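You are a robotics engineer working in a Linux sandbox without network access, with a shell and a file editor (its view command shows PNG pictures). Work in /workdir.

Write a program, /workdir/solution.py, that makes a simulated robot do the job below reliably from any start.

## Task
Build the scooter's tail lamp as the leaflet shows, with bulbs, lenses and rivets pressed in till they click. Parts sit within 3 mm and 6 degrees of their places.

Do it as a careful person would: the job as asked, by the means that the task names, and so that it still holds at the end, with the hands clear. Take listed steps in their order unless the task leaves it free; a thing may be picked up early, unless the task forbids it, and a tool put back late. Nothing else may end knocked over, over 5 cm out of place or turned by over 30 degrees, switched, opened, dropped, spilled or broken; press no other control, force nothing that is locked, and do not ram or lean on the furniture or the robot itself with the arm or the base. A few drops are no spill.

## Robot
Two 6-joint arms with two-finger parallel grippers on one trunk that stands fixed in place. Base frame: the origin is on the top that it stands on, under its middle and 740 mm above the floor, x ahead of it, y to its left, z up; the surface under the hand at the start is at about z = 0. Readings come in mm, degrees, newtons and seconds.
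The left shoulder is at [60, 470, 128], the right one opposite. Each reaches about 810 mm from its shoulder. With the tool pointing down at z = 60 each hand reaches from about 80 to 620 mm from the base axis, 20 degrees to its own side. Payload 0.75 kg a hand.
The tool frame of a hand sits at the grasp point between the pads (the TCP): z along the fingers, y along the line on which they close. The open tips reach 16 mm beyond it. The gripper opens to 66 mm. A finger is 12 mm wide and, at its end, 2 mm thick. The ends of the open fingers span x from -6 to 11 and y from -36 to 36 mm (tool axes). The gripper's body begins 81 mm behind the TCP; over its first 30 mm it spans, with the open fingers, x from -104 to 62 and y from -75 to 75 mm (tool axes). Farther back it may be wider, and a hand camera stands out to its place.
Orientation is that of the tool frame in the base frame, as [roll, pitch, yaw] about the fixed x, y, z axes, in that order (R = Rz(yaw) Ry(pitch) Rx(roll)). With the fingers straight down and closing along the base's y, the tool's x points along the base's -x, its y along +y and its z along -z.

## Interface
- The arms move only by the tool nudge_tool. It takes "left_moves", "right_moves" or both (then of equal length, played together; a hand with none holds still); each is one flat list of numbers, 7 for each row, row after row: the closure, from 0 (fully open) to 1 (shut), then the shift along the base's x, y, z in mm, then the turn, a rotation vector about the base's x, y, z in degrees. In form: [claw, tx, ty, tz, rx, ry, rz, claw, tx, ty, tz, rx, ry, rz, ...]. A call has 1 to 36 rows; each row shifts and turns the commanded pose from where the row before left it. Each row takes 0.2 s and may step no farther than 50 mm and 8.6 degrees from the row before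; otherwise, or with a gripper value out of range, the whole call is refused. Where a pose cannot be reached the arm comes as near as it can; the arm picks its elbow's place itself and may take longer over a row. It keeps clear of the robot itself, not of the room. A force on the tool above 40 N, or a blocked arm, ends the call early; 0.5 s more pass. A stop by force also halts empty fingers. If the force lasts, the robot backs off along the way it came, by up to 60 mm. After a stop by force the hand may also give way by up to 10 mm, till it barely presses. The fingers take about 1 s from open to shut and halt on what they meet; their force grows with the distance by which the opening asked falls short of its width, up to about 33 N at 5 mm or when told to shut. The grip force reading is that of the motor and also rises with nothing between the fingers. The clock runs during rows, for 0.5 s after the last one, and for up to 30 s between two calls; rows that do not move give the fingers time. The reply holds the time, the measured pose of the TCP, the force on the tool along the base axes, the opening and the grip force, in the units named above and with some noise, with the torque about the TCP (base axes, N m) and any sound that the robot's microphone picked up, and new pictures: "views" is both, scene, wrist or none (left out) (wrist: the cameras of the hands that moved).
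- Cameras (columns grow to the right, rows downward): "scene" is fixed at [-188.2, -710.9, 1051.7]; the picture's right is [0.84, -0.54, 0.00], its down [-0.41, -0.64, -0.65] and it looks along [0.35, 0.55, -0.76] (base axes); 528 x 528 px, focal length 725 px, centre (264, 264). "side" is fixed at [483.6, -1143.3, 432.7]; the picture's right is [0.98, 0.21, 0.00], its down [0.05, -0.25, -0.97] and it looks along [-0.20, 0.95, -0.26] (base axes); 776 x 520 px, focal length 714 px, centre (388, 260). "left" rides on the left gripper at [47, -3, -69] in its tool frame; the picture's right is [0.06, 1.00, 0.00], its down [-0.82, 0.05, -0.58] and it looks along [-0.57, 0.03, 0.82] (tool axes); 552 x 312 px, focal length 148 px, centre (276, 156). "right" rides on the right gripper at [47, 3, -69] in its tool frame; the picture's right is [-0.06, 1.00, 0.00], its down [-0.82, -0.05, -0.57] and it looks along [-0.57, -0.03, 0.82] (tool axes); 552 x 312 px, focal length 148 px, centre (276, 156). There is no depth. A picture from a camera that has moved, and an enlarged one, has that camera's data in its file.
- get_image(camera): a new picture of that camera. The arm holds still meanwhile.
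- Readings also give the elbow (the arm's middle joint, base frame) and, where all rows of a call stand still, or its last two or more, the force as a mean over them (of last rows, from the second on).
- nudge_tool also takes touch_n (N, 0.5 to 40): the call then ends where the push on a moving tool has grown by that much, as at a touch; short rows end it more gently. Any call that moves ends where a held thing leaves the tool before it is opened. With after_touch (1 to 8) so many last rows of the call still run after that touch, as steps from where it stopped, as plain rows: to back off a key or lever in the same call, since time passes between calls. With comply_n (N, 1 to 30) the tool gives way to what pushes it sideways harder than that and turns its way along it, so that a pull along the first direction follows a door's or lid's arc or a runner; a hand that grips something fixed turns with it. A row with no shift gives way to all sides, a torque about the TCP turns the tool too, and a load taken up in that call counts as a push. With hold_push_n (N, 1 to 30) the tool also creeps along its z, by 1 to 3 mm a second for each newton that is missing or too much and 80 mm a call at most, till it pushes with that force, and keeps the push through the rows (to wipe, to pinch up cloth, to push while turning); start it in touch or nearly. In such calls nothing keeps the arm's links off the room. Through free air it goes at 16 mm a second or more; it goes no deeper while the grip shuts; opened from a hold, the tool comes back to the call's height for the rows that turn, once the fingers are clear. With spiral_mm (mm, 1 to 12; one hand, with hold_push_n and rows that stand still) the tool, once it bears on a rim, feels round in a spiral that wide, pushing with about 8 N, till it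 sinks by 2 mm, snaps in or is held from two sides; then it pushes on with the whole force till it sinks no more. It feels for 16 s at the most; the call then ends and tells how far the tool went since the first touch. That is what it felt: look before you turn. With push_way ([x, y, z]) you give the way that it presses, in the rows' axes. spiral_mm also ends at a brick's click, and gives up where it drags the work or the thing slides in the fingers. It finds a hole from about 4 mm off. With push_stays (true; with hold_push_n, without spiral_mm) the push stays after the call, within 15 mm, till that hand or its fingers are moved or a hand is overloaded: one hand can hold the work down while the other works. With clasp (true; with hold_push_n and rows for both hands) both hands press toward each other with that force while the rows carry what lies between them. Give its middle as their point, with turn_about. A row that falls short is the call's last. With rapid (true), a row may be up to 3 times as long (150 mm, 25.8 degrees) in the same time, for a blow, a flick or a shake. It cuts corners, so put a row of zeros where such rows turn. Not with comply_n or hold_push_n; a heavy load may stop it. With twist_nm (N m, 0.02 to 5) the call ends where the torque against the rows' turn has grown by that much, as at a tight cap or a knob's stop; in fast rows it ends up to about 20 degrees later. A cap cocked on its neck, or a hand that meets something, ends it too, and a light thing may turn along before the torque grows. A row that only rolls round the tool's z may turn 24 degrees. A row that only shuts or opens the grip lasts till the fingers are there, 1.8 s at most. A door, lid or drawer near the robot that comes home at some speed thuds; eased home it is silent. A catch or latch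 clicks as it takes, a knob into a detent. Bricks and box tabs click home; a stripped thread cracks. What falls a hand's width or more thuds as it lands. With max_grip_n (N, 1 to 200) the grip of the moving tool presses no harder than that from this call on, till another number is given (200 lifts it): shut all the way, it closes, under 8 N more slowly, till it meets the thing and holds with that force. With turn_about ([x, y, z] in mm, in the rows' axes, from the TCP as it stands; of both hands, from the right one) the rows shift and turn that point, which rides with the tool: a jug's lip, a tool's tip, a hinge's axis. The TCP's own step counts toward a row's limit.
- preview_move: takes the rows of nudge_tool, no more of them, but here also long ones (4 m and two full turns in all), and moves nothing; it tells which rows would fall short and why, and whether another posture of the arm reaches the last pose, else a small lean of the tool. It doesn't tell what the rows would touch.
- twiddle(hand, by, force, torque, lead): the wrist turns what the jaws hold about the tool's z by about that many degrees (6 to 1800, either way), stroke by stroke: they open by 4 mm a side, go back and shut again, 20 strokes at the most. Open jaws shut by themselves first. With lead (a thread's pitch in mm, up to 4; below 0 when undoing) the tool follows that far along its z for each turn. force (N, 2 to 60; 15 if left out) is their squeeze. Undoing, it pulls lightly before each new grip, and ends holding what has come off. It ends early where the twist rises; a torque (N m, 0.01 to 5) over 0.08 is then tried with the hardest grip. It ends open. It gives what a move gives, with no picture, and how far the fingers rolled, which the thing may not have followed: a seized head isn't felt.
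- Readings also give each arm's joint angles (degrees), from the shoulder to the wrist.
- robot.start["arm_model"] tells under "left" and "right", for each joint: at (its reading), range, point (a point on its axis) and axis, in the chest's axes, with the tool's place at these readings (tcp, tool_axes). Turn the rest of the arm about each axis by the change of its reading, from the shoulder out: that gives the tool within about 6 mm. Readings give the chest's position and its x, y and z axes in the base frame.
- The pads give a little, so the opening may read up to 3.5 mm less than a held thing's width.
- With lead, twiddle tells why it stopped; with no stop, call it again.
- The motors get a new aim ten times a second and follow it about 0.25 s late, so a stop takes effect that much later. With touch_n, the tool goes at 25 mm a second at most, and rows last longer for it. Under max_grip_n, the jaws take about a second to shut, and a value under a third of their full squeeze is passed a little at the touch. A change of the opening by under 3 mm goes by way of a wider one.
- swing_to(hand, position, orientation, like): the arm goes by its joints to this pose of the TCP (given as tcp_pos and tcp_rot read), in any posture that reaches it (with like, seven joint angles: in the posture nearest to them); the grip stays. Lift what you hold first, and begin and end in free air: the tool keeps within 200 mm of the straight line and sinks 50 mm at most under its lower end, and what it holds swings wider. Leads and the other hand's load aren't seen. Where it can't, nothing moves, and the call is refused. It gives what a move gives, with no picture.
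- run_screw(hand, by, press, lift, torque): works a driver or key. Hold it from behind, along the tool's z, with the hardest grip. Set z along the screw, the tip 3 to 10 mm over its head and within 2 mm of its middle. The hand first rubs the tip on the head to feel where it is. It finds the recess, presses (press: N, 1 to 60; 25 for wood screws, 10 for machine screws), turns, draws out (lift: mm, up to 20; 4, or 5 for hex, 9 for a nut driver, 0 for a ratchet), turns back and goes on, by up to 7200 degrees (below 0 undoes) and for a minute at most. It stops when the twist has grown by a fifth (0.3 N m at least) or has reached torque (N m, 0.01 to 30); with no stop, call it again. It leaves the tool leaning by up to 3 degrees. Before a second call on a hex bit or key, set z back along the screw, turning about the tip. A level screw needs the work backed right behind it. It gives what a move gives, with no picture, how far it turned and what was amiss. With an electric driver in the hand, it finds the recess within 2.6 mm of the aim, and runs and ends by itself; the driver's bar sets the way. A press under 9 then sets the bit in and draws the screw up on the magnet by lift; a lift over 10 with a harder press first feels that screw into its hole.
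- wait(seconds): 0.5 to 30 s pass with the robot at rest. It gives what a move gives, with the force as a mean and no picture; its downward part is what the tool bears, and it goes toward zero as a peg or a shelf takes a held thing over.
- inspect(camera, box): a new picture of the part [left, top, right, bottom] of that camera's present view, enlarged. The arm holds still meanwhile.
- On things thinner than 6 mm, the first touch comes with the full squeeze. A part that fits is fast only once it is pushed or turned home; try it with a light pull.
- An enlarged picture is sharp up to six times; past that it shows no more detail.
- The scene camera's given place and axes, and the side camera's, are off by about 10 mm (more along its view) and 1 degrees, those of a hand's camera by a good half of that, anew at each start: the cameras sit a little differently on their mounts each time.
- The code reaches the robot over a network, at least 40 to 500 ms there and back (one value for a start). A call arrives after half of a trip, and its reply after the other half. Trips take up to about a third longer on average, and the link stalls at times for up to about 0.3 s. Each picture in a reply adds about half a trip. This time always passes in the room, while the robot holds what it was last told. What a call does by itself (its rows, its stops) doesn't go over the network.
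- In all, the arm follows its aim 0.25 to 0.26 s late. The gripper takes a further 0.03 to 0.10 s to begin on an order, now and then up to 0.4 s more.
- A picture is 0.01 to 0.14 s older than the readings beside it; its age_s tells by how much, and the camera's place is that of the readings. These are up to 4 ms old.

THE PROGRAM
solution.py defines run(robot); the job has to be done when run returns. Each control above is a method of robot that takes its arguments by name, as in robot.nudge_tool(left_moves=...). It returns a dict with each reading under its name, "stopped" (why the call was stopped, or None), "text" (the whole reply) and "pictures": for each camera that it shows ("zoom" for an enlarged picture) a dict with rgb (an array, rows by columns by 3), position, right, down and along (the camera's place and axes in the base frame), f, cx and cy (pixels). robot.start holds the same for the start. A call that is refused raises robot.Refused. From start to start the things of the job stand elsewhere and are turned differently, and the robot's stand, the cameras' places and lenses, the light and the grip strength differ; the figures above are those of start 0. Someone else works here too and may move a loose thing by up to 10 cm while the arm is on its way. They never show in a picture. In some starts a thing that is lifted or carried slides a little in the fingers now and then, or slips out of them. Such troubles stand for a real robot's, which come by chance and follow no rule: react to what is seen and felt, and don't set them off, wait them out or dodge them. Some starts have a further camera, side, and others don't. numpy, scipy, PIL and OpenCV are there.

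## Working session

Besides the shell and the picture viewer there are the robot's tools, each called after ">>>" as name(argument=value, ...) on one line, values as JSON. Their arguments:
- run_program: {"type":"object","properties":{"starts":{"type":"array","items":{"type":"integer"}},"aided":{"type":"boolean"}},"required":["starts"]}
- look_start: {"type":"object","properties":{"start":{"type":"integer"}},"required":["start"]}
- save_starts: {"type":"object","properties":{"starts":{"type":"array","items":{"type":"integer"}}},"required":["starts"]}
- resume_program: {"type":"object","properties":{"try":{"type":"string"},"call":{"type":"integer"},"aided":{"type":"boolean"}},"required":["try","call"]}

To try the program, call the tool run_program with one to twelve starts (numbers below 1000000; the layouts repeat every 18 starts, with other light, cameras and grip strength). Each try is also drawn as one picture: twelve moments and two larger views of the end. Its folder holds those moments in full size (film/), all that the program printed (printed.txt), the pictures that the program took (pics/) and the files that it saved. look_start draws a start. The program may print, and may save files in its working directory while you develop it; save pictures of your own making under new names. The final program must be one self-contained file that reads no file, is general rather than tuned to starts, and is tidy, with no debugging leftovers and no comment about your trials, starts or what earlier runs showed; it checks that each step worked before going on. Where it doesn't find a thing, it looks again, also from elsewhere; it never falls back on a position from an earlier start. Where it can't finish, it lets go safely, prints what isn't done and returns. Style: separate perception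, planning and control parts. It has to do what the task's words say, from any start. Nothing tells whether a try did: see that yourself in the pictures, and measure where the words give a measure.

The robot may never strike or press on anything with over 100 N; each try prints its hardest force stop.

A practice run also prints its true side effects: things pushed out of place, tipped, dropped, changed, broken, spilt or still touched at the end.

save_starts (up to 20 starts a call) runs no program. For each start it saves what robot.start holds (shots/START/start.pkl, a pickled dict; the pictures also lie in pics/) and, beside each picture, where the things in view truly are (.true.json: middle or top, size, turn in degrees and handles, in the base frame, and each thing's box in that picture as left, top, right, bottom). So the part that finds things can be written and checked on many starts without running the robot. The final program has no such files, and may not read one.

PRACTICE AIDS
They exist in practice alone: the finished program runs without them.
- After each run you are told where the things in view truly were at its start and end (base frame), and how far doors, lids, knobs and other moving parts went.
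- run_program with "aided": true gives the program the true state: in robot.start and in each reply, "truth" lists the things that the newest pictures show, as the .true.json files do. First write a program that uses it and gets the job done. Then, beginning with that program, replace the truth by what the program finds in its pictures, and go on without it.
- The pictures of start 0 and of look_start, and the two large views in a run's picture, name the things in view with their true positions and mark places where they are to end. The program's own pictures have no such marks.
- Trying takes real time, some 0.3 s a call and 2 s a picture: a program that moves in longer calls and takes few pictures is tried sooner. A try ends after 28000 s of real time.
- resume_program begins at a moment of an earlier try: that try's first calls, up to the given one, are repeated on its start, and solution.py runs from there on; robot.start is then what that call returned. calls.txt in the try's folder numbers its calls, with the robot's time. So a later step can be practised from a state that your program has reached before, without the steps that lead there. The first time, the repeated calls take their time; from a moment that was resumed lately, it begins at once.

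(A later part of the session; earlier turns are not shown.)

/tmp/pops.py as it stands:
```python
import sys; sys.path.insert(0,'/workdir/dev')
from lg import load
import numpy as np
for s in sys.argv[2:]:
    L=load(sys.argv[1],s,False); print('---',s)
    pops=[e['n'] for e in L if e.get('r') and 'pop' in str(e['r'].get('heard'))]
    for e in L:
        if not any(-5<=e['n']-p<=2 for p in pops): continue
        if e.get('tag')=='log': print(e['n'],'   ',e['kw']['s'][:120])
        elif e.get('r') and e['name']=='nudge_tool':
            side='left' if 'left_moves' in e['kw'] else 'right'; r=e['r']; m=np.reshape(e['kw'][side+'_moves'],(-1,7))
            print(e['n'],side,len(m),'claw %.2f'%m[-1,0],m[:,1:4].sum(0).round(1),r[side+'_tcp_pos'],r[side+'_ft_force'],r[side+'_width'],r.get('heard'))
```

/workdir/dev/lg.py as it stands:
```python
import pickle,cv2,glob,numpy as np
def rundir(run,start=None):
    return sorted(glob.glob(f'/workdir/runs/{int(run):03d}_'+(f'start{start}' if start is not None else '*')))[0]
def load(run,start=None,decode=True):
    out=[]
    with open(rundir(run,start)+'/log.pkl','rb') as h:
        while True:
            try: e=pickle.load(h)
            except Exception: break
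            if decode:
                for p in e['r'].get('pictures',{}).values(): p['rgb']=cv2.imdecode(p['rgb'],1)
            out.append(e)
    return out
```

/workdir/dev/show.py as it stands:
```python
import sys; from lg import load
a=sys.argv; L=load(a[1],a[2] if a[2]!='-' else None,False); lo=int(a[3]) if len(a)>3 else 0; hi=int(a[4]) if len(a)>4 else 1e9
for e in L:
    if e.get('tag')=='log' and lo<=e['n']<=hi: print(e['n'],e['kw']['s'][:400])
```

>>> run_program(starts=[130,131,132,133,134,135,136,122])

```text
start 130: the program ran to its end; ended at 707 s after 298 calls; force stops 0; side effects: none; picture: runs/030_start130/film.png
truly, at the start (base frame, mm): long reflector middle [111.0, 38.0, 10.0], turned 20.0 degrees; round reflector middle [332.0, -17.0, 10.0], turned 131.0 degrees; round reflector middle [131.0, 187.0, 10.0], turned -24.0 degrees; black lamp surround middle [449.0, 38.0, 7.0], turned -92.0 degrees; clear stop bulb middle [212.0, -91.0, 21.0], turned -87.0 degrees; clear stop bulb middle [142.0, -240.0, 21.0], turned -95.0 degrees; orange indicator bulb middle [193.0, -261.0, 19.0], turned 145.0 degrees; orange indicator bulb middle [119.0, -135.0, 19.0], turned -173.0 degrees; red lens middle [328.0, 269.0, 24.0], turned 74.0 degrees; orange lens middle [474.0, 396.0, 24.0], turned -49.0 degrees; orange lens middle [314.0, -102.0, 24.0], turned -21.0 degrees; push rivet middle [425.0, -162.0, 12.0], turned -112.0 degrees; push rivet middle [346.0, 103.0, 12.0], turned 35.0 degrees; bulb board middle [304.0, -205.0, 10.0], turned -90.0 degrees; tail lamp leaflet middle [632.0, -6.0, 133.0], turned -88.0 degrees; large lapped valve middle [274.0, -355.0, 40.0], turned -90.0 degrees
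truly, at the end (base frame, mm): long reflector middle [263.0, 10.0, 44.0], turned 90.0 degrees; round reflector middle [264.0, -66.0, 44.0], turned 176.0 degrees; round reflector middle [263.0, 86.0, 44.0], turned -8.0 degrees; black lamp surround middle [263.0, 10.0, 41.0], turned -90.0 degrees; clear stop bulb middle [263.0, 30.0, 57.0], turned -90.0 degrees; clear stop bulb middle [263.0, -10.0, 57.0], turned -90.0 degrees; orange indicator bulb middle [263.0, 86.0, 55.0], turned 90.0 degrees; orange indicator bulb middle [263.0, -66.0, 55.0], turned 91.0 degrees; red lens middle [263.0, 10.0, 58.0], turned 90.0 degrees; orange lens middle [263.0, 86.0, 58.0], turned 176.0 degrees; orange lens middle [263.0, -66.0, 58.0], turned 53.0 degrees; push rivet middle [263.0, -107.0, 37.0], turned -68.0 degrees; push rivet middle [263.0, 127.0, 37.0], turned 5.0 degrees; small lapped valve middle [274.0, -415.0, 40.0], turned -90.0 degrees; large lapped valve middle [274.0, -355.0, 40.0], turned -90.0 degrees; piston box middle [275.0, 510.0, 25.0], turned -86.0 degrees
Setback: the fingers have not closed on the round reflector
The tail lamp is built.
snaps 9 pops 0

start 131: the program ran to its end; ended at 748 s after 334 calls; force stops 0; side effects: none; picture: runs/030_start131/film.png
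truly, at the start (base frame, mm): long reflector middle [183.0, -81.0, 10.0], turned -121.0 degrees; round reflector middle [362.0, 364.0, 10.0], turned -90.0 degrees; round reflector middle [181.0, 283.0, 10.0], turned 70.0 degrees; black lamp surround middle [453.0, -5.0, 7.0], turned -95.0 degrees; clear stop bulb middle [486.0, -167.0, 21.0], turned 87.0 degrees; clear stop bulb middle [350.0, 4.0, 21.0], turned -179.0 degrees; orange indicator bulb middle [190.0, -245.0, 19.0], turned 100.0 degrees; orange indicator bulb middle [113.0, -51.0, 19.0], turned 172.0 degrees; red lens middle [196.0, 123.0, 24.0], turned 67.0 degrees; orange lens middle [358.0, 139.0, 24.0], turned -114.0 degrees; orange lens middle [330.0, 223.0, 24.0], turned 71.0 degrees; push rivet middle [326.0, -105.0, 12.0], turned 142.0 degrees; push rivet middle [450.0, -289.0, 12.0], turned -40.0 degrees; bulb board middle [304.0, -205.0, 10.0], turned -90.0 degrees; large lapped valve middle [274.0, -355.0, 40.0], turned -90.0 degrees; red rubber seal middle [380.0, -383.0, 14.0], turned -90.0 degrees
truly, at the end (base frame, mm): long reflector middle [263.0, 10.0, 44.0], turned -90.0 degrees; round reflector middle [262.0, 87.0, 44.0], turned -135.0 degrees; round reflector middle [264.0, -66.0, 44.0], turned 55.0 degrees; black lamp surround middle [263.0, 10.0, 41.0], turned -90.0 degrees; clear stop bulb middle [263.0, 30.0, 57.0], turned 90.0 degrees; clear stop bulb middle [263.0, -10.0, 57.0], turned 90.0 degrees; orange indicator bulb middle [263.0, -66.0, 55.0], turned 90.0 degrees; orange indicator bulb middle [263.0, 86.0, 55.0], turned 90.0 degrees; red lens middle [263.0, 10.0, 58.0], turned 90.0 degrees; orange lens middle [263.0, 86.0, 58.0], turned -129.0 degrees; orange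 lens middle [263.0, -66.0, 58.0], turned 41.0 degrees; push rivet middle [263.0, 127.0, 37.0], turned 157.0 degrees; push rivet middle [263.0, -107.0, 37.0], turned 51.0 degrees; small lapped valve middle [274.0, -415.0, 40.0], turned -90.0 degrees; large lapped valve middle [274.0, -355.0, 40.0], turned -90.0 degrees; hollow dowel middle [225.0, -415.0, 18.0], turned -90.0 degrees
truly, parts that move: brown carton right top flap turns from 90 (shut) to 0 (open) degrees: -0 at the start, -0 to -0 on the way, -0 at the end
PUSH red lens 0
PUSH orange lens -76
PUSH orange lens 76
The tail lamp is built.
snaps 10 pops 1

start 132: the program ran to its end; ended at 660 s after 305 calls; force stops 0; side effects: none; picture: runs/030_start132/film.png
truly, at the start (base frame, mm): long reflector middle [484.0, -259.0, 10.0], turned 104.0 degrees; round reflector middle [361.0, 186.0, 10.0], turned 61.0 degrees; round reflector middle [211.0, 53.0, 10.0], turned -28.0 degrees; black lamp surround middle [474.0, -64.0, 7.0], turned -95.0 degrees; clear stop bulb middle [195.0, -332.0, 21.0], turned -107.0 degrees; clear stop bulb middle [146.0, -110.0, 21.0], turned 173.0 degrees; orange indicator bulb middle [201.0, -89.0, 19.0], turned 52.0 degrees; orange indicator bulb middle [305.0, -163.0, 19.0], turned -94.0 degrees; red lens middle [346.0, -82.0, 24.0], turned 84.0 degrees; orange lens middle [174.0, 165.0, 24.0], turned -123.0 degrees; orange lens middle [507.0, 219.0, 24.0], turned 52.0 degrees; push rivet middle [346.0, -168.0, 12.0], turned 127.0 degrees; push rivet middle [202.0, -255.0, 12.0], turned -86.0 degrees; large lapped valve middle [274.0, -405.0, 40.0], turned -90.0 degrees; bulb board middle [303.0, -255.0, 10.0], turned -90.0 degrees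; small lapped valve middle [274.0, -465.0, 40.0], turned -90.0 degrees
truly, at the end (base frame, mm): long reflector middle [263.0, -40.0, 44.0], turned 89.0 degrees; round reflector middle [262.0, 36.0, 44.0], turned 46.0 degrees; round reflector middle [262.0, -116.0, 44.0], turned 48.0 degrees; black lamp surround middle [263.0, -40.0, 41.0], turned -90.0 degrees; clear stop bulb middle [263.0, -20.0, 57.0], turned -90.0 degrees; clear stop bulb middle [263.0, -60.0, 57.0], turned 89.0 degrees; orange indicator bulb middle [263.0, 36.0, 55.0], turned 90.0 degrees; orange indicator bulb middle [263.0, -116.0, 55.0], turned -90.0 degrees; red lens middle [263.0, -40.0, 58.0], turned 90.0 degrees; orange lens middle [263.0, 36.0, 58.0], turned -138.0 degrees; orange lens middle [263.0, -116.0, 58.0], turned 8.0 degrees; push rivet middle [263.0, 77.0, 37.0], turned 172.0 degrees; push rivet middle [263.0, -157.0, 37.0], turned -40.0 degrees; large lapped valve middle [274.0, -405.0, 40.0], turned -90.0 degrees; small lapped valve middle [274.0, -465.0, 40.0], turned -90.0 degrees; piston box middle [275.0, 460.0, 25.0], turned -86.0 degrees
truly, parts that move: brown carton back top flap turns from 90 (shut) to 0 (open) degrees: 0 at the start, 0 to 0 on the way, 0 at the end
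Setback: the long reflector is not where it was
Setback: stopped in row 10 (right hand): the held thing left the tool; the commanded pose is now the measured 
The tail lamp is built.
snaps 9 pops 0

start 133: the program ran to its end; ended at 658 s after 304 calls; force stops 0; side effects: none; picture: runs/030_start133/film.png
truly, at the start (base frame, mm): long reflector middle [334.0, 123.0, 10.0], turned -119.0 degrees; round reflector middle [154.0, 197.0, 10.0], turned -132.0 degrees; round reflector middle [230.0, 241.0, 10.0], turned -143.0 degrees; black lamp surround middle [456.0, 65.0, 7.0], turned -89.0 degrees; clear stop bulb middle [162.0, -147.0, 21.0], turned 49.0 degrees; clear stop bulb middle [373.0, -175.0, 21.0], turned 89.0 degrees; orange indicator bulb middle [112.0, -169.0, 19.0], turned -130.0 degrees; orange indicator bulb middle [413.0, -324.0, 19.0], turned 106.0 degrees; red lens middle [347.0, -18.0, 24.0], turned -174.0 degrees; orange lens middle [154.0, 36.0, 24.0], turned 30.0 degrees; orange lens middle [385.0, 336.0, 24.0], turned 158.0 degrees; push rivet middle [224.0, -145.0, 12.0], turned 1.0 degrees; push rivet middle [426.0, -185.0, 12.0], turned -142.0 degrees; bulb board middle [304.0, -255.0, 10.0], turned -90.0 degrees; large lapped valve middle [274.0, -405.0, 40.0], turned -90.0 degrees; tail lamp leaflet middle [611.0, -88.0, 133.0], turned -91.0 degrees
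truly, at the end (base frame, mm): long reflector middle [263.0, -39.0, 44.0], turned -90.0 degrees; round reflector middle [263.0, 35.0, 44.0], turned -117.0 degrees; round reflector middle [263.0, -116.0, 44.0], turned -128.0 degrees; black lamp surround middle [263.0, -39.0, 41.0], turned -90.0 degrees; clear stop bulb middle [263.0, -60.0, 57.0], turned 90.0 degrees; clear stop bulb middle [263.0, -20.0, 57.0], turned 90.0 degrees; orange indicator bulb middle [263.0, -116.0, 55.0], turned -90.0 degrees; orange indicator bulb middle [263.0, 36.0, 55.0], turned 90.0 degrees; red lens middle [263.0, -40.0, 58.0], turned -90.0 degrees; orange lens middle [263.0, 36.0, 58.0], turned 29.0 degrees; orange lens middle [263.0, -116.0, 58.0], turned 38.0 degrees; push rivet middle [263.0, -157.0, 37.0], turned 76.0 degrees; push rivet middle [263.0, 77.0, 37.0], turned -101.0 degrees; large lapped valve middle [274.0, -405.0, 40.0], turned -90.0 degrees; small lapped valve middle [274.0, -465.0, 40.0], turned -90.0 degrees; piston box middle [275.0, 460.0, 25.0], turned -86.0 degrees
truly, parts that move: brown carton right top flap turns from 90 (shut) to 0 (open) degrees: -0 at the start, -0 to -0 on the way, -0 at the end
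The tail lamp is built.
snaps 9 pops 0

start 134: the program ran to its end; ended at 655 s after 297 calls; force stops 0; side effects: none; picture: runs/030_start134/film.png
truly, at the start (base frame, mm): long reflector middle [175.0, 111.0, 10.0], turned -132.0 degrees; round reflector middle [244.0, 225.0, 10.0], turned -149.0 degrees; round reflector middle [324.0, 180.0, 10.0], turned 100.0 degrees; black lamp surround middle [492.0, -58.0, 7.0], turned -96.0 degrees; clear stop bulb middle [426.0, -335.0, 21.0], turned 86.0 degrees; clear stop bulb middle [132.0, -72.0, 21.0], turned 50.0 degrees; orange indicator bulb middle [397.0, -184.0, 19.0], turned -177.0 degrees; orange indicator bulb middle [185.0, -119.0, 19.0], turned 5.0 degrees; red lens middle [329.0, 76.0, 24.0], turned 33.0 degrees; orange lens middle [392.0, 211.0, 24.0], turned -119.0 degrees; orange lens middle [494.0, 146.0, 24.0], turned -2.0 degrees; push rivet middle [345.0, -128.0, 12.0], turned -31.0 degrees; push rivet middle [84.0, -209.0, 12.0], turned 100.0 degrees; bulb board middle [304.0, -255.0, 10.0], turned -90.0 degrees; large lapped valve middle [274.0, -405.0, 40.0], turned -90.0 degrees; hollow dowel middle [225.0, -405.0, 18.0], turned -90.0 degrees
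truly, at the end (base frame, mm): long reflector middle [263.0, -40.0, 44.0], turned -90.0 degrees; round reflector middle [263.0, 36.0, 44.0], turned -150.0 degrees; round reflector middle [263.0, -116.0, 44.0], turned 55.0 degrees; black lamp surround middle [263.0, -40.0, 41.0], turned -90.0 degrees; clear stop bulb middle [263.0, -20.0, 57.0], turned 91.0 degrees; clear stop bulb middle [263.0, -60.0, 57.0], turned 90.0 degrees; orange indicator bulb middle [263.0, 36.0, 55.0], turned -90.0 degrees; orange indicator bulb middle [263.0, -116.0, 55.0], turned -90.0 degrees; red lens middle [263.0, -40.0, 58.0], turned 90.0 degrees; orange lens middle [263.0, 36.0, 58.0], turned -134.0 degrees; orange lens middle [263.0, -116.0, 58.0], turned -47.0 degrees; push rivet middle [263.0, 77.0, 37.0], turned -2.0 degrees; push rivet middle [263.0, -157.0, 37.0], turned 99.0 degrees; large lapped valve middle [274.0, -405.0, 40.0], turned -90.0 degrees; small lapped valve middle [274.0, -465.0, 40.0], turned -90.0 degrees; piston box middle [275.0, 460.0, 25.0], turned -86.0 degrees
truly, parts that move: brown carton right top flap turns from 90 (shut) to 0 (open) degrees: -0 at the start, -0 to -0 on the way, -0 at the end
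The tail lamp is built.
snaps 9 pops 0

start 135: the program ran to its end; ended at 708 s after 308 calls; force stops 0; side effects: none; picture: runs/030_start135/film.png
truly, at the start (base frame, mm): long reflector middle [160.0, -327.0, 10.0], turned -4.0 degrees; round reflector middle [381.0, -154.0, 10.0], turned -21.0 degrees; round reflector middle [146.0, 29.0, 10.0], turned -158.0 degrees; black lamp surround middle [465.0, -40.0, 7.0], turned -90.0 degrees; clear stop bulb middle [306.0, -3.0, 21.0], turned -89.0 degrees; clear stop bulb middle [188.0, -145.0, 21.0], turned -152.0 degrees; orange indicator bulb middle [435.0, -279.0, 19.0], turned 65.0 degrees; orange indicator bulb middle [278.0, -235.0, 27.0], turned 143.0 degrees; red lens middle [321.0, 81.0, 24.0], turned 137.0 degrees; orange lens middle [302.0, 277.0, 24.0], turned 146.0 degrees; orange lens middle [458.0, 155.0, 24.0], turned -138.0 degrees; push rivet middle [384.0, -71.0, 12.0], turned 134.0 degrees; push rivet middle [447.0, -226.0, 12.0], turned 15.0 degrees; large lapped valve middle [274.0, -405.0, 40.0], turned -90.0 degrees; bulb board middle [304.0, -249.0, 10.0], turned -91.0 degrees; small lapped valve middle [274.0, -465.0, 40.0], turned -90.0 degrees
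truly, at the end (base frame, mm): long reflector middle [263.0, -40.0, 44.0], turned -90.0 degrees; round reflector middle [263.0, -116.0, 44.0], turned -6.0 degrees; round reflector middle [263.0, 37.0, 44.0], turned -114.0 degrees; black lamp surround middle [263.0, -40.0, 41.0], turned -90.0 degrees; clear stop bulb middle [263.0, -60.0, 57.0], turned -90.0 degrees; clear stop bulb middle [263.0, -20.0, 57.0], turned -90.0 degrees; orange indicator bulb middle [263.0, -116.0, 55.0], turned 90.0 degrees; orange indicator bulb middle [263.0, 36.0, 55.0], turned 90.0 degrees; red lens middle [263.0, -40.0, 58.0], turned 90.0 degrees; orange lens middle [263.0, 36.0, 58.0], turned 102.0 degrees; orange lens middle [263.0, -116.0, 58.0], turned -168.0 degrees; push rivet middle [263.0, 77.0, 37.0], turned 103.0 degrees; push rivet middle [263.0, -157.0, 37.0], turned 78.0 degrees; large lapped valve middle [274.0, -405.0, 40.0], turned -90.0 degrees; small lapped valve middle [274.0, -465.0, 40.0], turned -90.0 degrees; piston box middle [275.0, 460.0, 25.0], turned -86.0 degrees
truly, parts that move: brown carton right top flap turns from 90 (shut) to 0 (open) degrees: -0 at the start, -0 to -0 on the way, -0 at the end
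The tail lamp is built.
snaps 9 pops 0

start 136: the program ran to its end; ended at 634 s after 301 calls; force stops 0; side effects: none; picture: runs/030_start136/film.png
truly, at the start (base frame, mm): long reflector middle [377.0, 149.0, 10.0], turned 12.0 degrees; round reflector middle [225.0, 72.0, 10.0], turned -17.0 degrees; round reflector middle [455.0, 218.0, 10.0], turned -99.0 degrees; black lamp surround middle [463.0, -83.0, 7.0], turned -92.0 degrees; clear stop bulb middle [137.0, -124.0, 21.0], turned 36.0 degrees; clear stop bulb middle [173.0, -280.0, 21.0], turned 177.0 degrees; orange indicator bulb middle [52.0, -76.0, 19.0], turned 142.0 degrees; orange indicator bulb middle [350.0, -27.0, 19.0], turned 139.0 degrees; red lens middle [282.0, 264.0, 24.0], turned -137.0 degrees; orange lens middle [123.0, 80.0, 24.0], turned 156.0 degrees; orange lens middle [305.0, 69.0, 24.0], turned 11.0 degrees; push rivet middle [438.0, -300.0, 12.0], turned 140.0 degrees; push rivet middle [359.0, -81.0, 12.0], turned -48.0 degrees; bulb board middle [303.0, -255.0, 10.0], turned -90.0 degrees; tail lamp leaflet middle [618.0, -115.0, 133.0], turned -89.0 degrees; large lapped valve middle [274.0, -405.0, 40.0], turned -90.0 degrees
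truly, at the end (base frame, mm): long reflector middle [263.0, -40.0, 44.0], turned -90.0 degrees; round reflector middle [263.0, -117.0, 44.0], turned -66.0 degrees; round reflector middle [263.0, 36.0, 44.0], turned -130.0 degrees; black lamp surround middle [263.0, -41.0, 41.0], turned -90.0 degrees; clear stop bulb middle [263.0, -20.0, 57.0], turned -90.0 degrees; orange indicator bulb middle [263.0, -116.0, 55.0], turned 90.0 degrees; orange indicator bulb middle [263.0, 36.0, 55.0], turned 90.0 degrees; red lens middle [263.0, -40.0, 58.0], turned 90.0 degrees; orange lens middle [263.0, 36.0, 58.0], turned 171.0 degrees; orange lens middle [263.0, -116.0, 58.0], turned 85.0 degrees; push rivet middle [263.0, -157.0, 37.0], turned -162.0 degrees; push rivet middle [263.0, 77.0, 37.0], turned -63.0 degrees; large lapped valve middle [274.0, -405.0, 40.0], turned -90.0 degrees; small lapped valve middle [274.0, -465.0, 40.0], turned -90.0 degrees; piston box middle [275.0, 460.0, 25.0], turned -86.0 degrees; valve block middle [249.0, -435.0, 16.0], turned -90.0 degrees
truly, parts that move: brown carton back top flap turns from 90 (shut) to 0 (open) degrees: 0 at the start, 0 to 0 on the way, 0 at the end
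The tail lamp is built.
snaps 9 pops 0

start 122: the program ran to its end; ended at 628 s after 305 calls; force stops 0; side effects: none; picture: runs/030_start122/film.png
truly, at the start (base frame, mm): long reflector middle [346.0, -22.0, 10.0], turned -90.0 degrees; round reflector middle [416.0, 250.0, 10.0], turned 66.0 degrees; round reflector middle [177.0, -33.0, 10.0], turned -80.0 degrees; black lamp surround middle [494.0, 27.0, 7.0], turned -94.0 degrees; clear stop bulb middle [368.0, 102.0, 21.0], turned 112.0 degrees; clear stop bulb middle [411.0, -272.0, 21.0], turned -179.0 degrees; orange indicator bulb middle [389.0, -128.0, 19.0], turned -101.0 degrees; orange indicator bulb middle [147.0, -120.0, 19.0], turned 83.0 degrees; red lens middle [330.0, 207.0, 24.0], turned 115.0 degrees; orange lens middle [213.0, 112.0, 24.0], turned -114.0 degrees; orange lens middle [243.0, 296.0, 24.0], turned -8.0 degrees; push rivet middle [172.0, -334.0, 12.0], turned -135.0 degrees; push rivet middle [432.0, -145.0, 12.0], turned -63.0 degrees; bulb board middle [304.0, -255.0, 10.0], turned -90.0 degrees; large lapped valve middle [274.0, -405.0, 40.0], turned -90.0 degrees; tail lamp leaflet middle [645.0, 22.0, 133.0], turned -90.0 degrees
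truly, at the end (base frame, mm): long reflector middle [263.0, -40.0, 44.0], turned -90.0 degrees; round reflector middle [263.0, 37.0, 44.0], turned 39.0 degrees; round reflector middle [263.0, -116.0, 44.0], turned -34.0 degrees; black lamp surround middle [263.0, -40.0, 41.0], turned -90.0 degrees; clear stop bulb middle [263.0, -60.0, 57.0], turned 90.0 degrees; clear stop bulb middle [263.0, -20.0, 57.0], turned -90.0 degrees; orange indicator bulb middle [263.0, 36.0, 55.0], turned -90.0 degrees; orange indicator bulb middle [263.0, -116.0, 55.0], turned 90.0 degrees; red lens middle [263.0, -40.0, 58.0], turned 90.0 degrees; orange lens middle [263.0, 36.0, 58.0], turned -114.0 degrees; orange lens middle [263.0, -116.0, 58.0], turned -67.0 degrees; push rivet middle [263.0, -157.0, 37.0], turned 89.0 degrees; push rivet middle [263.0, 77.0, 37.0], turned -17.0 degrees; large lapped valve middle [274.0, -405.0, 40.0], turned -90.0 degrees; small lapped valve middle [274.0, -465.0, 40.0], turned -90.0 degrees; piston box middle [275.0, 460.0, 25.0], turned -86.0 degrees
truly, parts that move: brown carton right top flap turns from 90 (shut) to 0 (open) degrees: -0 at the start, -0 to -0 on the way, -0 at the end
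The tail lamp is built.
snaps 9 pops 0
```

```bash
cd /workdir && ./build final; ./py dev/sur2.py 030; ./py /tmp/pops.py 030 131; ./py dev/show.py 030 132 | grep -B5 -A10 "left the tool" | cut -c1-150; for d in runs/030_*; do s=${d##*start}; ./py dev/show.py 030 $s | grep -i "sits surround\|NOTSITS" | awk '{printf "%s %s %s  ",$2,$3,substr($5,1,4)}'; echo -n " | "; done
```

```text
030 122 l  -1.0  -0.2   0.7  -0.1   0.1  -0.2 |   0.8  -0.9  35.9  -0.1  -0.3  -0.2 |  -1.0  -0.2   0.7  -0.1   0.1  -0.2 
030 130 l   1.0   0.3  36.5   0.1  -0.2  -0.2 |  -0.1  -0.1  28.9   0.1   0.1   0.0 |  -0.3   0.2   0.7   0.0   0.0  -0.2 
030 131 r  -0.6  -0.0   0.8  -0.0   0.2   0.0 |   1.2   0.7  36.3  -0.1   0.1  -0.1 |  -0.6  -0.0   0.8  -0.0   0.2   0.0 pop
030 132 r   0.3   0.3  37.1   0.0   0.0   0.0 |  -0.8   0.2  30.5  -0.1   0.0   0.1 |  -0.1  -0.4   0.6  -0.1  -0.0   0.1 
030 133 l   0.2   0.5  37.3   0.2  -0.1  -0.1 |   0.2   0.4  29.3   0.0   0.2  -0.0 |   0.2  -0.3   1.0  -0.1   0.3  -0.3 
030 134 r   0.3  -0.3  37.4   0.0  -0.0  -0.0 |   0.0  -0.8  29.6  -0.1   0.1   0.1 |  -0.0  -0.0   0.4  -0.1   0.1   0.0 
030 135 r   0.1   0.0  37.8  -0.1   0.2   0.1 |   0.2  -0.5  29.4  -0.3   0.2  -0.0 |  -0.3   0.2   0.6   0.0   0.4   0.4 
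030 136 r   0.6  -0.1  36.6   0.0   0.1   0.1 |   0.4  -0.2  29.2  -0.1  -0.2   0.1 |   0.7   0.1   0.5   0.1   0.1  -0.2 
--- 131
250 right 10 claw 1.00 [ 0.5 -1.3 55.3] [458.0, -12.4, 71.5] [3.1, 4.2, -0.1] 54.1 None
251 right 17 claw 1.00 [-190.9   13.5   27.2] [265.3, -0.5, 102.5] [-0.4, -1.2, -1.5] 54.1 None
252     inhand 1.1 -0.2 3.2 0.2 -0.2 -0.0 sup 0.87/0.87/0.87#1
253 right 7 claw 1.00 [ -0.1   0.3 -15.2] [268.1, -1.4, 88.6] [-0.1, -2.5, -1.4] 54.1 None
254 right 2 claw 1.00 [0. 0. 0.] [267.6, -0.4, 88.7] [0.2, 0.1, 0.1] 54.1 None
255 right 7 claw 1.00 [ 0.1  0.1 -7.6] [267.3, -0.7, 82.6] [-0.7, 0.3, -3.0] 54.1 pop
256 right 13 claw 1.00 [  0.2   0.7 -29.8] [267.3, 0.3, 53.1] [0.6, 2.2, 2.4] 54.1 None
257 right 4 claw 1.00 [ -2.1  -4.2 -11.7] [267.4, 0.4, 53.0] [-0.8, -1.7, 6.1] 54.1 None
237 pressed red lens err -0.5 0.3 0.8 u 0 right snaps 7 pops 0
240 sits red lens sup 0.87/0.87/0.87#1
240 == surround
242 locate -0.4 -0.2 -0.7 0.0 -0.0 -0.2 z -1.5 like 0.68 sup 0.79/0.79/0.78#2
244 took right 468 -60 5 lean 10 cost 7.6 w 54.4
245 PRINT Setback: stopped in row 10 (right hand): the held thing left the tool; the commanded pose is now the measured one
249 == surround
253 find 2 views want 1 got 1 [('surround', '478 -59 6', '0', '0.91')]
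255 locate -0.0 0.5 -0.9 -0.0 -0.0 -0.2 z -1.5 like 0.67 sup 0.81/0.81/0.81#2
257 took right 478 -59 5 lean 10 cost 8.1 w 54.4
260 inhand -0.1 0.1 -0.3 -0.0 -0.1 -0.1 sup 0.93/0.93/0.93#1
265 pressed surround err -0.1 0.4 0.6 u 0 right snaps 7 pops 0
269 sits surround sup 0.74/0.74/0.74#1
269 == rivet
271 locate -0.1 -0.2 -0.8 0.0 -0.0 -0.0 z -1.1 like 0.97 sup 0.97/0.97/0.97#2
273 took right 199 -256 11 lean 10 cost 7.5 w 14.6
sits surround 0.83  sits surround 0.88   | sits surround 0.79  sits surround 0.80   | sits surround 0.81  sits surround 0.84   | sits surround 0.74  sits surround 0.75   | sits surround 0.89  sits surround 0.79   | sits surround 0.75  sits surround 0.77   | sits surround 0.91  sits surround 0.80   | sits surround 0.86  sits surround 0.88   | 
```

```bash
cd /workdir && ./build final && python3 /tmp/unused.py && cp -r src src_final1 && md5sum solution.py
```

```text
never read: []
inner_edges 317 ['eye']
edges 435 ['eye']
undefined: set()
120 2135
e35e8f626733514c46955d1fba386541  solution.py
```

>>> run_program(starts=[137,138,139,140,141,142])

```text
start 137: the program ran to its end; ended at 708 s after 305 calls; force stops 0; side effects: none; picture: runs/031_start137/film.png
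truly, at the start (base frame, mm): long reflector middle [173.0, 50.0, 10.0], turned 0.0 degrees; round reflector middle [310.0, 105.0, 10.0], turned 13.0 degrees; round reflector middle [256.0, 238.0, 10.0], turned 115.0 degrees; black lamp surround middle [475.0, -10.0, 7.0], turned -94.0 degrees; clear stop bulb middle [140.0, -65.0, 21.0], turned -19.0 degrees; clear stop bulb middle [380.0, -190.0, 21.0], turned 34.0 degrees; orange indicator bulb middle [401.0, -34.0, 19.0], turned 36.0 degrees; orange indicator bulb middle [490.0, -198.0, 19.0], turned 139.0 degrees; red lens middle [522.0, -269.0, 24.0], turned 169.0 degrees; orange lens middle [388.0, -105.0, 24.0], turned 73.0 degrees; orange lens middle [327.0, 312.0, 24.0], turned 18.0 degrees; push rivet middle [363.0, 14.0, 12.0], turned -49.0 degrees; push rivet middle [181.0, -161.0, 12.0], turned -45.0 degrees; bulb board middle [303.0, -255.0, 10.0], turned -90.0 degrees; large lapped valve middle [274.0, -405.0, 40.0], turned -90.0 degrees; hollow dowel middle [225.0, -405.0, 18.0], turned -90.0 degrees
truly, at the end (base frame, mm): long reflector middle [263.0, -40.0, 44.0], turned -90.0 degrees; round reflector middle [263.0, -116.0, 44.0], turned 13.0 degrees; round reflector middle [263.0, 36.0, 44.0], turned 101.0 degrees; black lamp surround middle [263.0, -39.0, 41.0], turned -90.0 degrees; clear stop bulb middle [263.0, -60.0, 57.0], turned -90.0 degrees; clear stop bulb middle [263.0, -20.0, 57.0], turned 90.0 degrees; orange indicator bulb middle [263.0, 36.0, 55.0], turned 90.0 degrees; orange indicator bulb middle [263.0, -116.0, 55.0], turned 91.0 degrees; red lens middle [263.0, -40.0, 58.0], turned -90.0 degrees; orange lens middle [263.0, 36.0, 58.0], turned 105.0 degrees; orange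 lens middle [263.0, -116.0, 58.0], turned -56.0 degrees; push rivet middle [263.0, 77.0, 37.0], turned -80.0 degrees; push rivet middle [263.0, -157.0, 37.0], turned -32.0 degrees; large lapped valve middle [274.0, -405.0, 40.0], turned -90.0 degrees; small lapped valve middle [274.0, -465.0, 40.0], turned -90.0 degrees; piston box middle [275.0, 460.0, 25.0], turned -86.0 degrees
truly, parts that move: brown carton back top flap turns from 90 (shut) to 0 (open) degrees: 0 at the start, 0 to 0 on the way, 0 at the end
The tail lamp is built.

start 138: the program ran to its end; ended at 699 s after 315 calls; force stops 0; side effects: none; picture: runs/031_start138/film.png
truly, at the start (base frame, mm): long reflector middle [332.0, -66.0, 10.0], turned 128.0 degrees; round reflector middle [174.0, 29.0, 10.0], turned -46.0 degrees; round reflector middle [227.0, -154.0, 10.0], turned -172.0 degrees; black lamp surround middle [443.0, -46.0, 7.0], turned 94.0 degrees; clear stop bulb middle [436.0, -211.0, 21.0], turned -158.0 degrees; clear stop bulb middle [359.0, -147.0, 21.0], turned -1.0 degrees; orange indicator bulb middle [151.0, -58.0, 19.0], turned 83.0 degrees; orange indicator bulb middle [115.0, -70.0, 19.0], turned 106.0 degrees; red lens middle [372.0, 204.0, 24.0], turned 44.0 degrees; orange lens middle [301.0, 104.0, 24.0], turned 18.0 degrees; orange lens middle [161.0, 173.0, 24.0], turned 65.0 degrees; push rivet middle [75.0, -62.0, 12.0], turned -125.0 degrees; push rivet middle [78.0, -261.0, 12.0], turned 88.0 degrees; large lapped valve middle [274.0, -405.0, 40.0], turned -90.0 degrees; bulb board middle [304.0, -255.0, 10.0], turned -90.0 degrees; small lapped valve middle [274.0, -465.0, 40.0], turned -90.0 degrees
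truly, at the end (base frame, mm): long reflector middle [263.0, -40.0, 44.0], turned 90.0 degrees; round reflector middle [263.0, 37.0, 44.0], turned -32.0 degrees; round reflector middle [264.0, -116.0, 44.0], turned -142.0 degrees; black lamp surround middle [263.0, -39.0, 41.0], turned 90.0 degrees; clear stop bulb middle [263.0, -60.0, 57.0], turned -90.0 degrees; clear stop bulb middle [263.0, -20.0, 57.0], turned 90.0 degrees; orange indicator bulb middle [263.0, 36.0, 55.0], turned 90.0 degrees; red lens middle [263.0, -40.0, 58.0], turned -90.0 degrees; orange lens middle [263.0, 36.0, 58.0], turned 77.0 degrees; orange lens middle [263.0, -116.0, 58.0], turned 34.0 degrees; push rivet middle [263.0, -157.0, 37.0], turned -170.0 degrees; push rivet middle [263.0, 77.0, 37.0], turned 86.0 degrees; large lapped valve middle [274.0, -405.0, 40.0], turned -90.0 degrees; small lapped valve middle [274.0, -465.0, 40.0], turned -90.0 degrees; piston box middle [275.0, 460.0, 25.0], turned -86.0 degrees; valve block middle [249.0, -435.0, 16.0], turned -90.0 degrees
truly, parts that move: brown carton right top flap turns from 90 (shut) to 0 (open) degrees: -0 at the start, -0 to -0 on the way, -0 at the end
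The tail lamp is built.

start 139: the program ran to its end; ended at 702 s after 298 calls; force stops 0; side effects: none; picture: runs/031_start139/film.png
truly, at the start (base frame, mm): long reflector middle [358.0, -67.0, 10.0], turned -34.0 degrees; round reflector middle [195.0, 54.0, 10.0], turned -68.0 degrees; round reflector middle [284.0, 264.0, 10.0], turned 93.0 degrees; black lamp surround middle [470.0, -22.0, 7.0], turned -95.0 degrees; clear stop bulb middle [153.0, -96.0, 21.0], turned -38.0 degrees; clear stop bulb middle [417.0, -321.0, 21.0], turned 17.0 degrees; orange indicator bulb middle [458.0, -323.0, 19.0], turned -13.0 degrees; orange indicator bulb middle [425.0, -208.0, 19.0], turned -30.0 degrees; red lens middle [366.0, 113.0, 24.0], turned 101.0 degrees; orange lens middle [131.0, 155.0, 24.0], turned 175.0 degrees; orange lens middle [195.0, 237.0, 24.0], turned -84.0 degrees; push rivet middle [223.0, -160.0, 12.0], turned -39.0 degrees; push rivet middle [270.0, 140.0, 12.0], turned -9.0 degrees; bulb board middle [304.0, -255.0, 10.0], turned -90.0 degrees; large lapped valve middle [274.0, -405.0, 40.0], turned -90.0 degrees; tail lamp leaflet middle [637.0, 55.0, 133.0], turned -88.0 degrees
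truly, at the end (base frame, mm): long reflector middle [263.0, -40.0, 44.0], turned 90.0 degrees; round reflector middle [262.0, -116.0, 44.0], turned -143.0 degrees; round reflector middle [263.0, 37.0, 44.0], turned 78.0 degrees; black lamp surround middle [263.0, -40.0, 41.0], turned -90.0 degrees; clear stop bulb middle [263.0, -60.0, 57.0], turned -90.0 degrees; clear stop bulb middle [263.0, -20.0, 57.0], turned 91.0 degrees; orange indicator bulb middle [263.0, -116.0, 55.0], turned 90.0 degrees; red lens middle [263.0, -40.0, 58.0], turned 90.0 degrees; orange lens middle [263.0, 36.0, 58.0], turned -170.0 degrees; orange lens middle [263.0, -116.0, 58.0], turned -130.0 degrees; push rivet middle [263.0, -157.0, 37.0], turned 21.0 degrees; push rivet middle [263.0, 77.0, 37.0], turned -38.0 degrees; large lapped valve middle [274.0, -405.0, 40.0], turned -90.0 degrees; small lapped valve middle [274.0, -465.0, 40.0], turned -90.0 degrees; piston box middle [275.0, 460.0, 25.0], turned -86.0 degrees; valve block middle [249.0, -435.0, 16.0], turned -90.0 degrees
truly, parts that move: brown carton right top flap turns from 90 (shut) to 0 (open) degrees: -0 at the start, -0 to -0 on the way, -0 at the end
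The tail lamp is built.

start 140: the program ran to its end; ended at 655 s after 303 calls; force stops 0; side effects: none; picture: runs/031_start140/film.png
truly, at the start (base frame, mm): long reflector middle [346.0, -23.0, 10.0], turned -90.0 degrees; round reflector middle [416.0, 249.0, 10.0], turned 66.0 degrees; round reflector middle [177.0, -33.0, 10.0], turned -80.0 degrees; black lamp surround middle [494.0, 27.0, 7.0], turned -94.0 degrees; clear stop bulb middle [368.0, 102.0, 21.0], turned 112.0 degrees; clear stop bulb middle [411.0, -272.0, 21.0], turned -179.0 degrees; orange indicator bulb middle [389.0, -128.0, 19.0], turned -101.0 degrees; orange indicator bulb middle [147.0, -120.0, 19.0], turned 83.0 degrees; red lens middle [330.0, 207.0, 24.0], turned 115.0 degrees; orange lens middle [214.0, 112.0, 24.0], turned -114.0 degrees; orange lens middle [244.0, 296.0, 24.0], turned -8.0 degrees; push rivet middle [171.0, -334.0, 12.0], turned -135.0 degrees; push rivet middle [432.0, -145.0, 12.0], turned -63.0 degrees; bulb board middle [303.0, -255.0, 10.0], turned -90.0 degrees; large lapped valve middle [274.0, -405.0, 40.0], turned -90.0 degrees; hollow dowel middle [225.0, -405.0, 18.0], turned -90.0 degrees
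truly, at the end (base frame, mm): long reflector middle [263.0, -40.0, 44.0], turned -90.0 degrees; round reflector middle [263.0, 37.0, 44.0], turned 37.0 degrees; round reflector middle [264.0, -116.0, 44.0], turned -35.0 degrees; black lamp surround middle [263.0, -40.0, 41.0], turned -90.0 degrees; clear stop bulb middle [263.0, -60.0, 57.0], turned 90.0 degrees; clear stop bulb middle [263.0, -20.0, 57.0], turned -90.0 degrees; orange indicator bulb middle [263.0, 36.0, 55.0], turned -90.0 degrees; orange indicator bulb middle [263.0, -116.0, 55.0], turned 90.0 degrees; red lens middle [263.0, -40.0, 58.0], turned 91.0 degrees; orange lens middle [263.0, 36.0, 58.0], turned -117.0 degrees; orange lens middle [263.0, -116.0, 58.0], turned -67.0 degrees; push rivet middle [263.0, -157.0, 37.0], turned 90.0 degrees; push rivet middle [263.0, 77.0, 37.0], turned -15.0 degrees; large lapped valve middle [274.0, -405.0, 40.0], turned -90.0 degrees; small lapped valve middle [274.0, -465.0, 40.0], turned -90.0 degrees; piston box middle [275.0, 460.0, 25.0], turned -86.0 degrees
truly, parts that move: brown carton right top flap turns from 90 (shut) to 0 (open) degrees: -0 at the start, -0 to -0 on the way, -0 at the end
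The tail lamp is built.

start 141: the program ran to its end; ended at 720 s after 289 calls; force stops 0; side effects: none; picture: runs/031_start141/film.png
truly, at the start (base frame, mm): long reflector middle [150.0, -29.0, 10.0], turned -36.0 degrees; round reflector middle [160.0, 105.0, 10.0], turned 145.0 degrees; round reflector middle [302.0, 166.0, 10.0], turned 19.0 degrees; black lamp surround middle [443.0, -66.0, 7.0], turned 98.0 degrees; clear stop bulb middle [288.0, -170.0, 21.0], turned -161.0 degrees; clear stop bulb middle [65.0, -334.0, 21.0], turned 144.0 degrees; orange indicator bulb middle [358.0, -161.0, 19.0], turned -118.0 degrees; orange indicator bulb middle [191.0, -215.0, 19.0], turned -111.0 degrees; red lens middle [334.0, 64.0, 24.0], turned -100.0 degrees; orange lens middle [467.0, 130.0, 24.0], turned 9.0 degrees; orange lens middle [580.0, 174.0, 24.0], turned 107.0 degrees; push rivet middle [470.0, -342.0, 12.0], turned 73.0 degrees; push rivet middle [144.0, -130.0, 12.0], turned -180.0 degrees; bulb board middle [303.0, -255.0, 10.0], turned -90.0 degrees; large lapped valve middle [274.0, -405.0, 40.0], turned -90.0 degrees; red rubber seal middle [380.0, -433.0, 14.0], turned -90.0 degrees
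truly, at the end (base frame, mm): long reflector middle [263.0, -40.0, 44.0], turned -90.0 degrees; round reflector middle [263.0, -116.0, 44.0], turned 131.0 degrees; round reflector middle [263.0, 37.0, 44.0], turned 4.0 degrees; black lamp surround middle [263.0, -39.0, 41.0], turned 90.0 degrees; clear stop bulb middle [263.0, -20.0, 57.0], turned -90.0 degrees; clear stop bulb middle [263.0, -60.0, 57.0], turned 90.0 degrees; orange indicator bulb middle [263.0, 36.0, 55.0], turned -90.0 degrees; orange indicator bulb middle [263.0, -116.0, 55.0], turned -90.0 degrees; red lens middle [263.0, -40.0, 58.0], turned -90.0 degrees; orange lens middle [263.0, 36.0, 58.0], turned -6.0 degrees; orange lens middle [263.0, -116.0, 58.0], turned 70.0 degrees; push rivet middle [263.0, -157.0, 37.0], turned 166.0 degrees; push rivet middle [263.0, 77.0, 37.0], turned 165.0 degrees; large lapped valve middle [274.0, -405.0, 40.0], turned -90.0 degrees; small lapped valve middle [274.0, -465.0, 40.0], turned -90.0 degrees; piston box middle [275.0, 460.0, 25.0], turned -86.0 degrees
truly, parts that move: brown carton right top flap turns from 90 (shut) to 0 (open) degrees: -0 at the start, -0 to -0 on the way, -0 at the end
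The tail lamp is built.

start 142: the program ran to its end; ended at 644 s after 295 calls; force stops 0; side effects: none; picture: runs/031_start142/film.png
truly, at the start (base frame, mm): long reflector middle [340.0, -71.0, 10.0], turned -4.0 degrees; round reflector middle [326.0, 260.0, 10.0], turned -18.0 degrees; round reflector middle [129.0, -11.0, 10.0], turned 139.0 degrees; black lamp surround middle [461.0, -195.0, 7.0], turned 96.0 degrees; clear stop bulb middle [142.0, -81.0, 21.0], turned 60.0 degrees; clear stop bulb middle [172.0, -142.0, 21.0], turned -49.0 degrees; orange indicator bulb middle [104.0, -182.0, 19.0], turned 95.0 degrees; orange indicator bulb middle [129.0, -290.0, 19.0], turned 84.0 degrees; red lens middle [426.0, 197.0, 24.0], turned 10.0 degrees; orange lens middle [183.0, 242.0, 24.0], turned 155.0 degrees; orange lens middle [411.0, 109.0, 24.0], turned 91.0 degrees; push rivet middle [188.0, -228.0, 12.0], turned 81.0 degrees; push rivet middle [229.0, -150.0, 12.0], turned 42.0 degrees; large lapped valve middle [274.0, -405.0, 40.0], turned -90.0 degrees; bulb board middle [304.0, -255.0, 10.0], turned -90.0 degrees; small lapped valve middle [274.0, -465.0, 40.0], turned -90.0 degrees
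truly, at the end (base frame, mm): long reflector middle [263.0, -40.0, 44.0], turned 90.0 degrees; round reflector middle [263.0, 36.0, 44.0], turned -32.0 degrees; round reflector middle [263.0, -116.0, 44.0], turned -160.0 degrees; black lamp surround middle [263.0, -40.0, 41.0], turned 90.0 degrees; clear stop bulb middle [263.0, -60.0, 57.0], turned 90.0 degrees; clear stop bulb middle [263.0, -20.0, 57.0], turned -90.0 degrees; orange indicator bulb middle [263.0, 36.0, 55.0], turned 90.0 degrees; orange indicator bulb middle [263.0, -116.0, 55.0], turned 90.0 degrees; red lens middle [263.0, -40.0, 58.0], turned -90.0 degrees; orange lens middle [263.0, 36.0, 58.0], turned -163.0 degrees; orange lens middle [263.0, -116.0, 58.0], turned 62.0 degrees; push rivet middle [263.0, 77.0, 37.0], turned 111.0 degrees; push rivet middle [263.0, -157.0, 37.0], turned 118.0 degrees; large lapped valve middle [274.0, -405.0, 40.0], turned -90.0 degrees; small lapped valve middle [274.0, -465.0, 40.0], turned -90.0 degrees; piston box middle [275.0, 460.0, 25.0], turned -86.0 degrees
truly, parts that move: brown carton right top flap turns from 90 (shut) to 0 (open) degrees: -0 at the start, -0 to -0 on the way, -0 at the end
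Setback: the orange lens is not where it was
The tail lamp is built.
```

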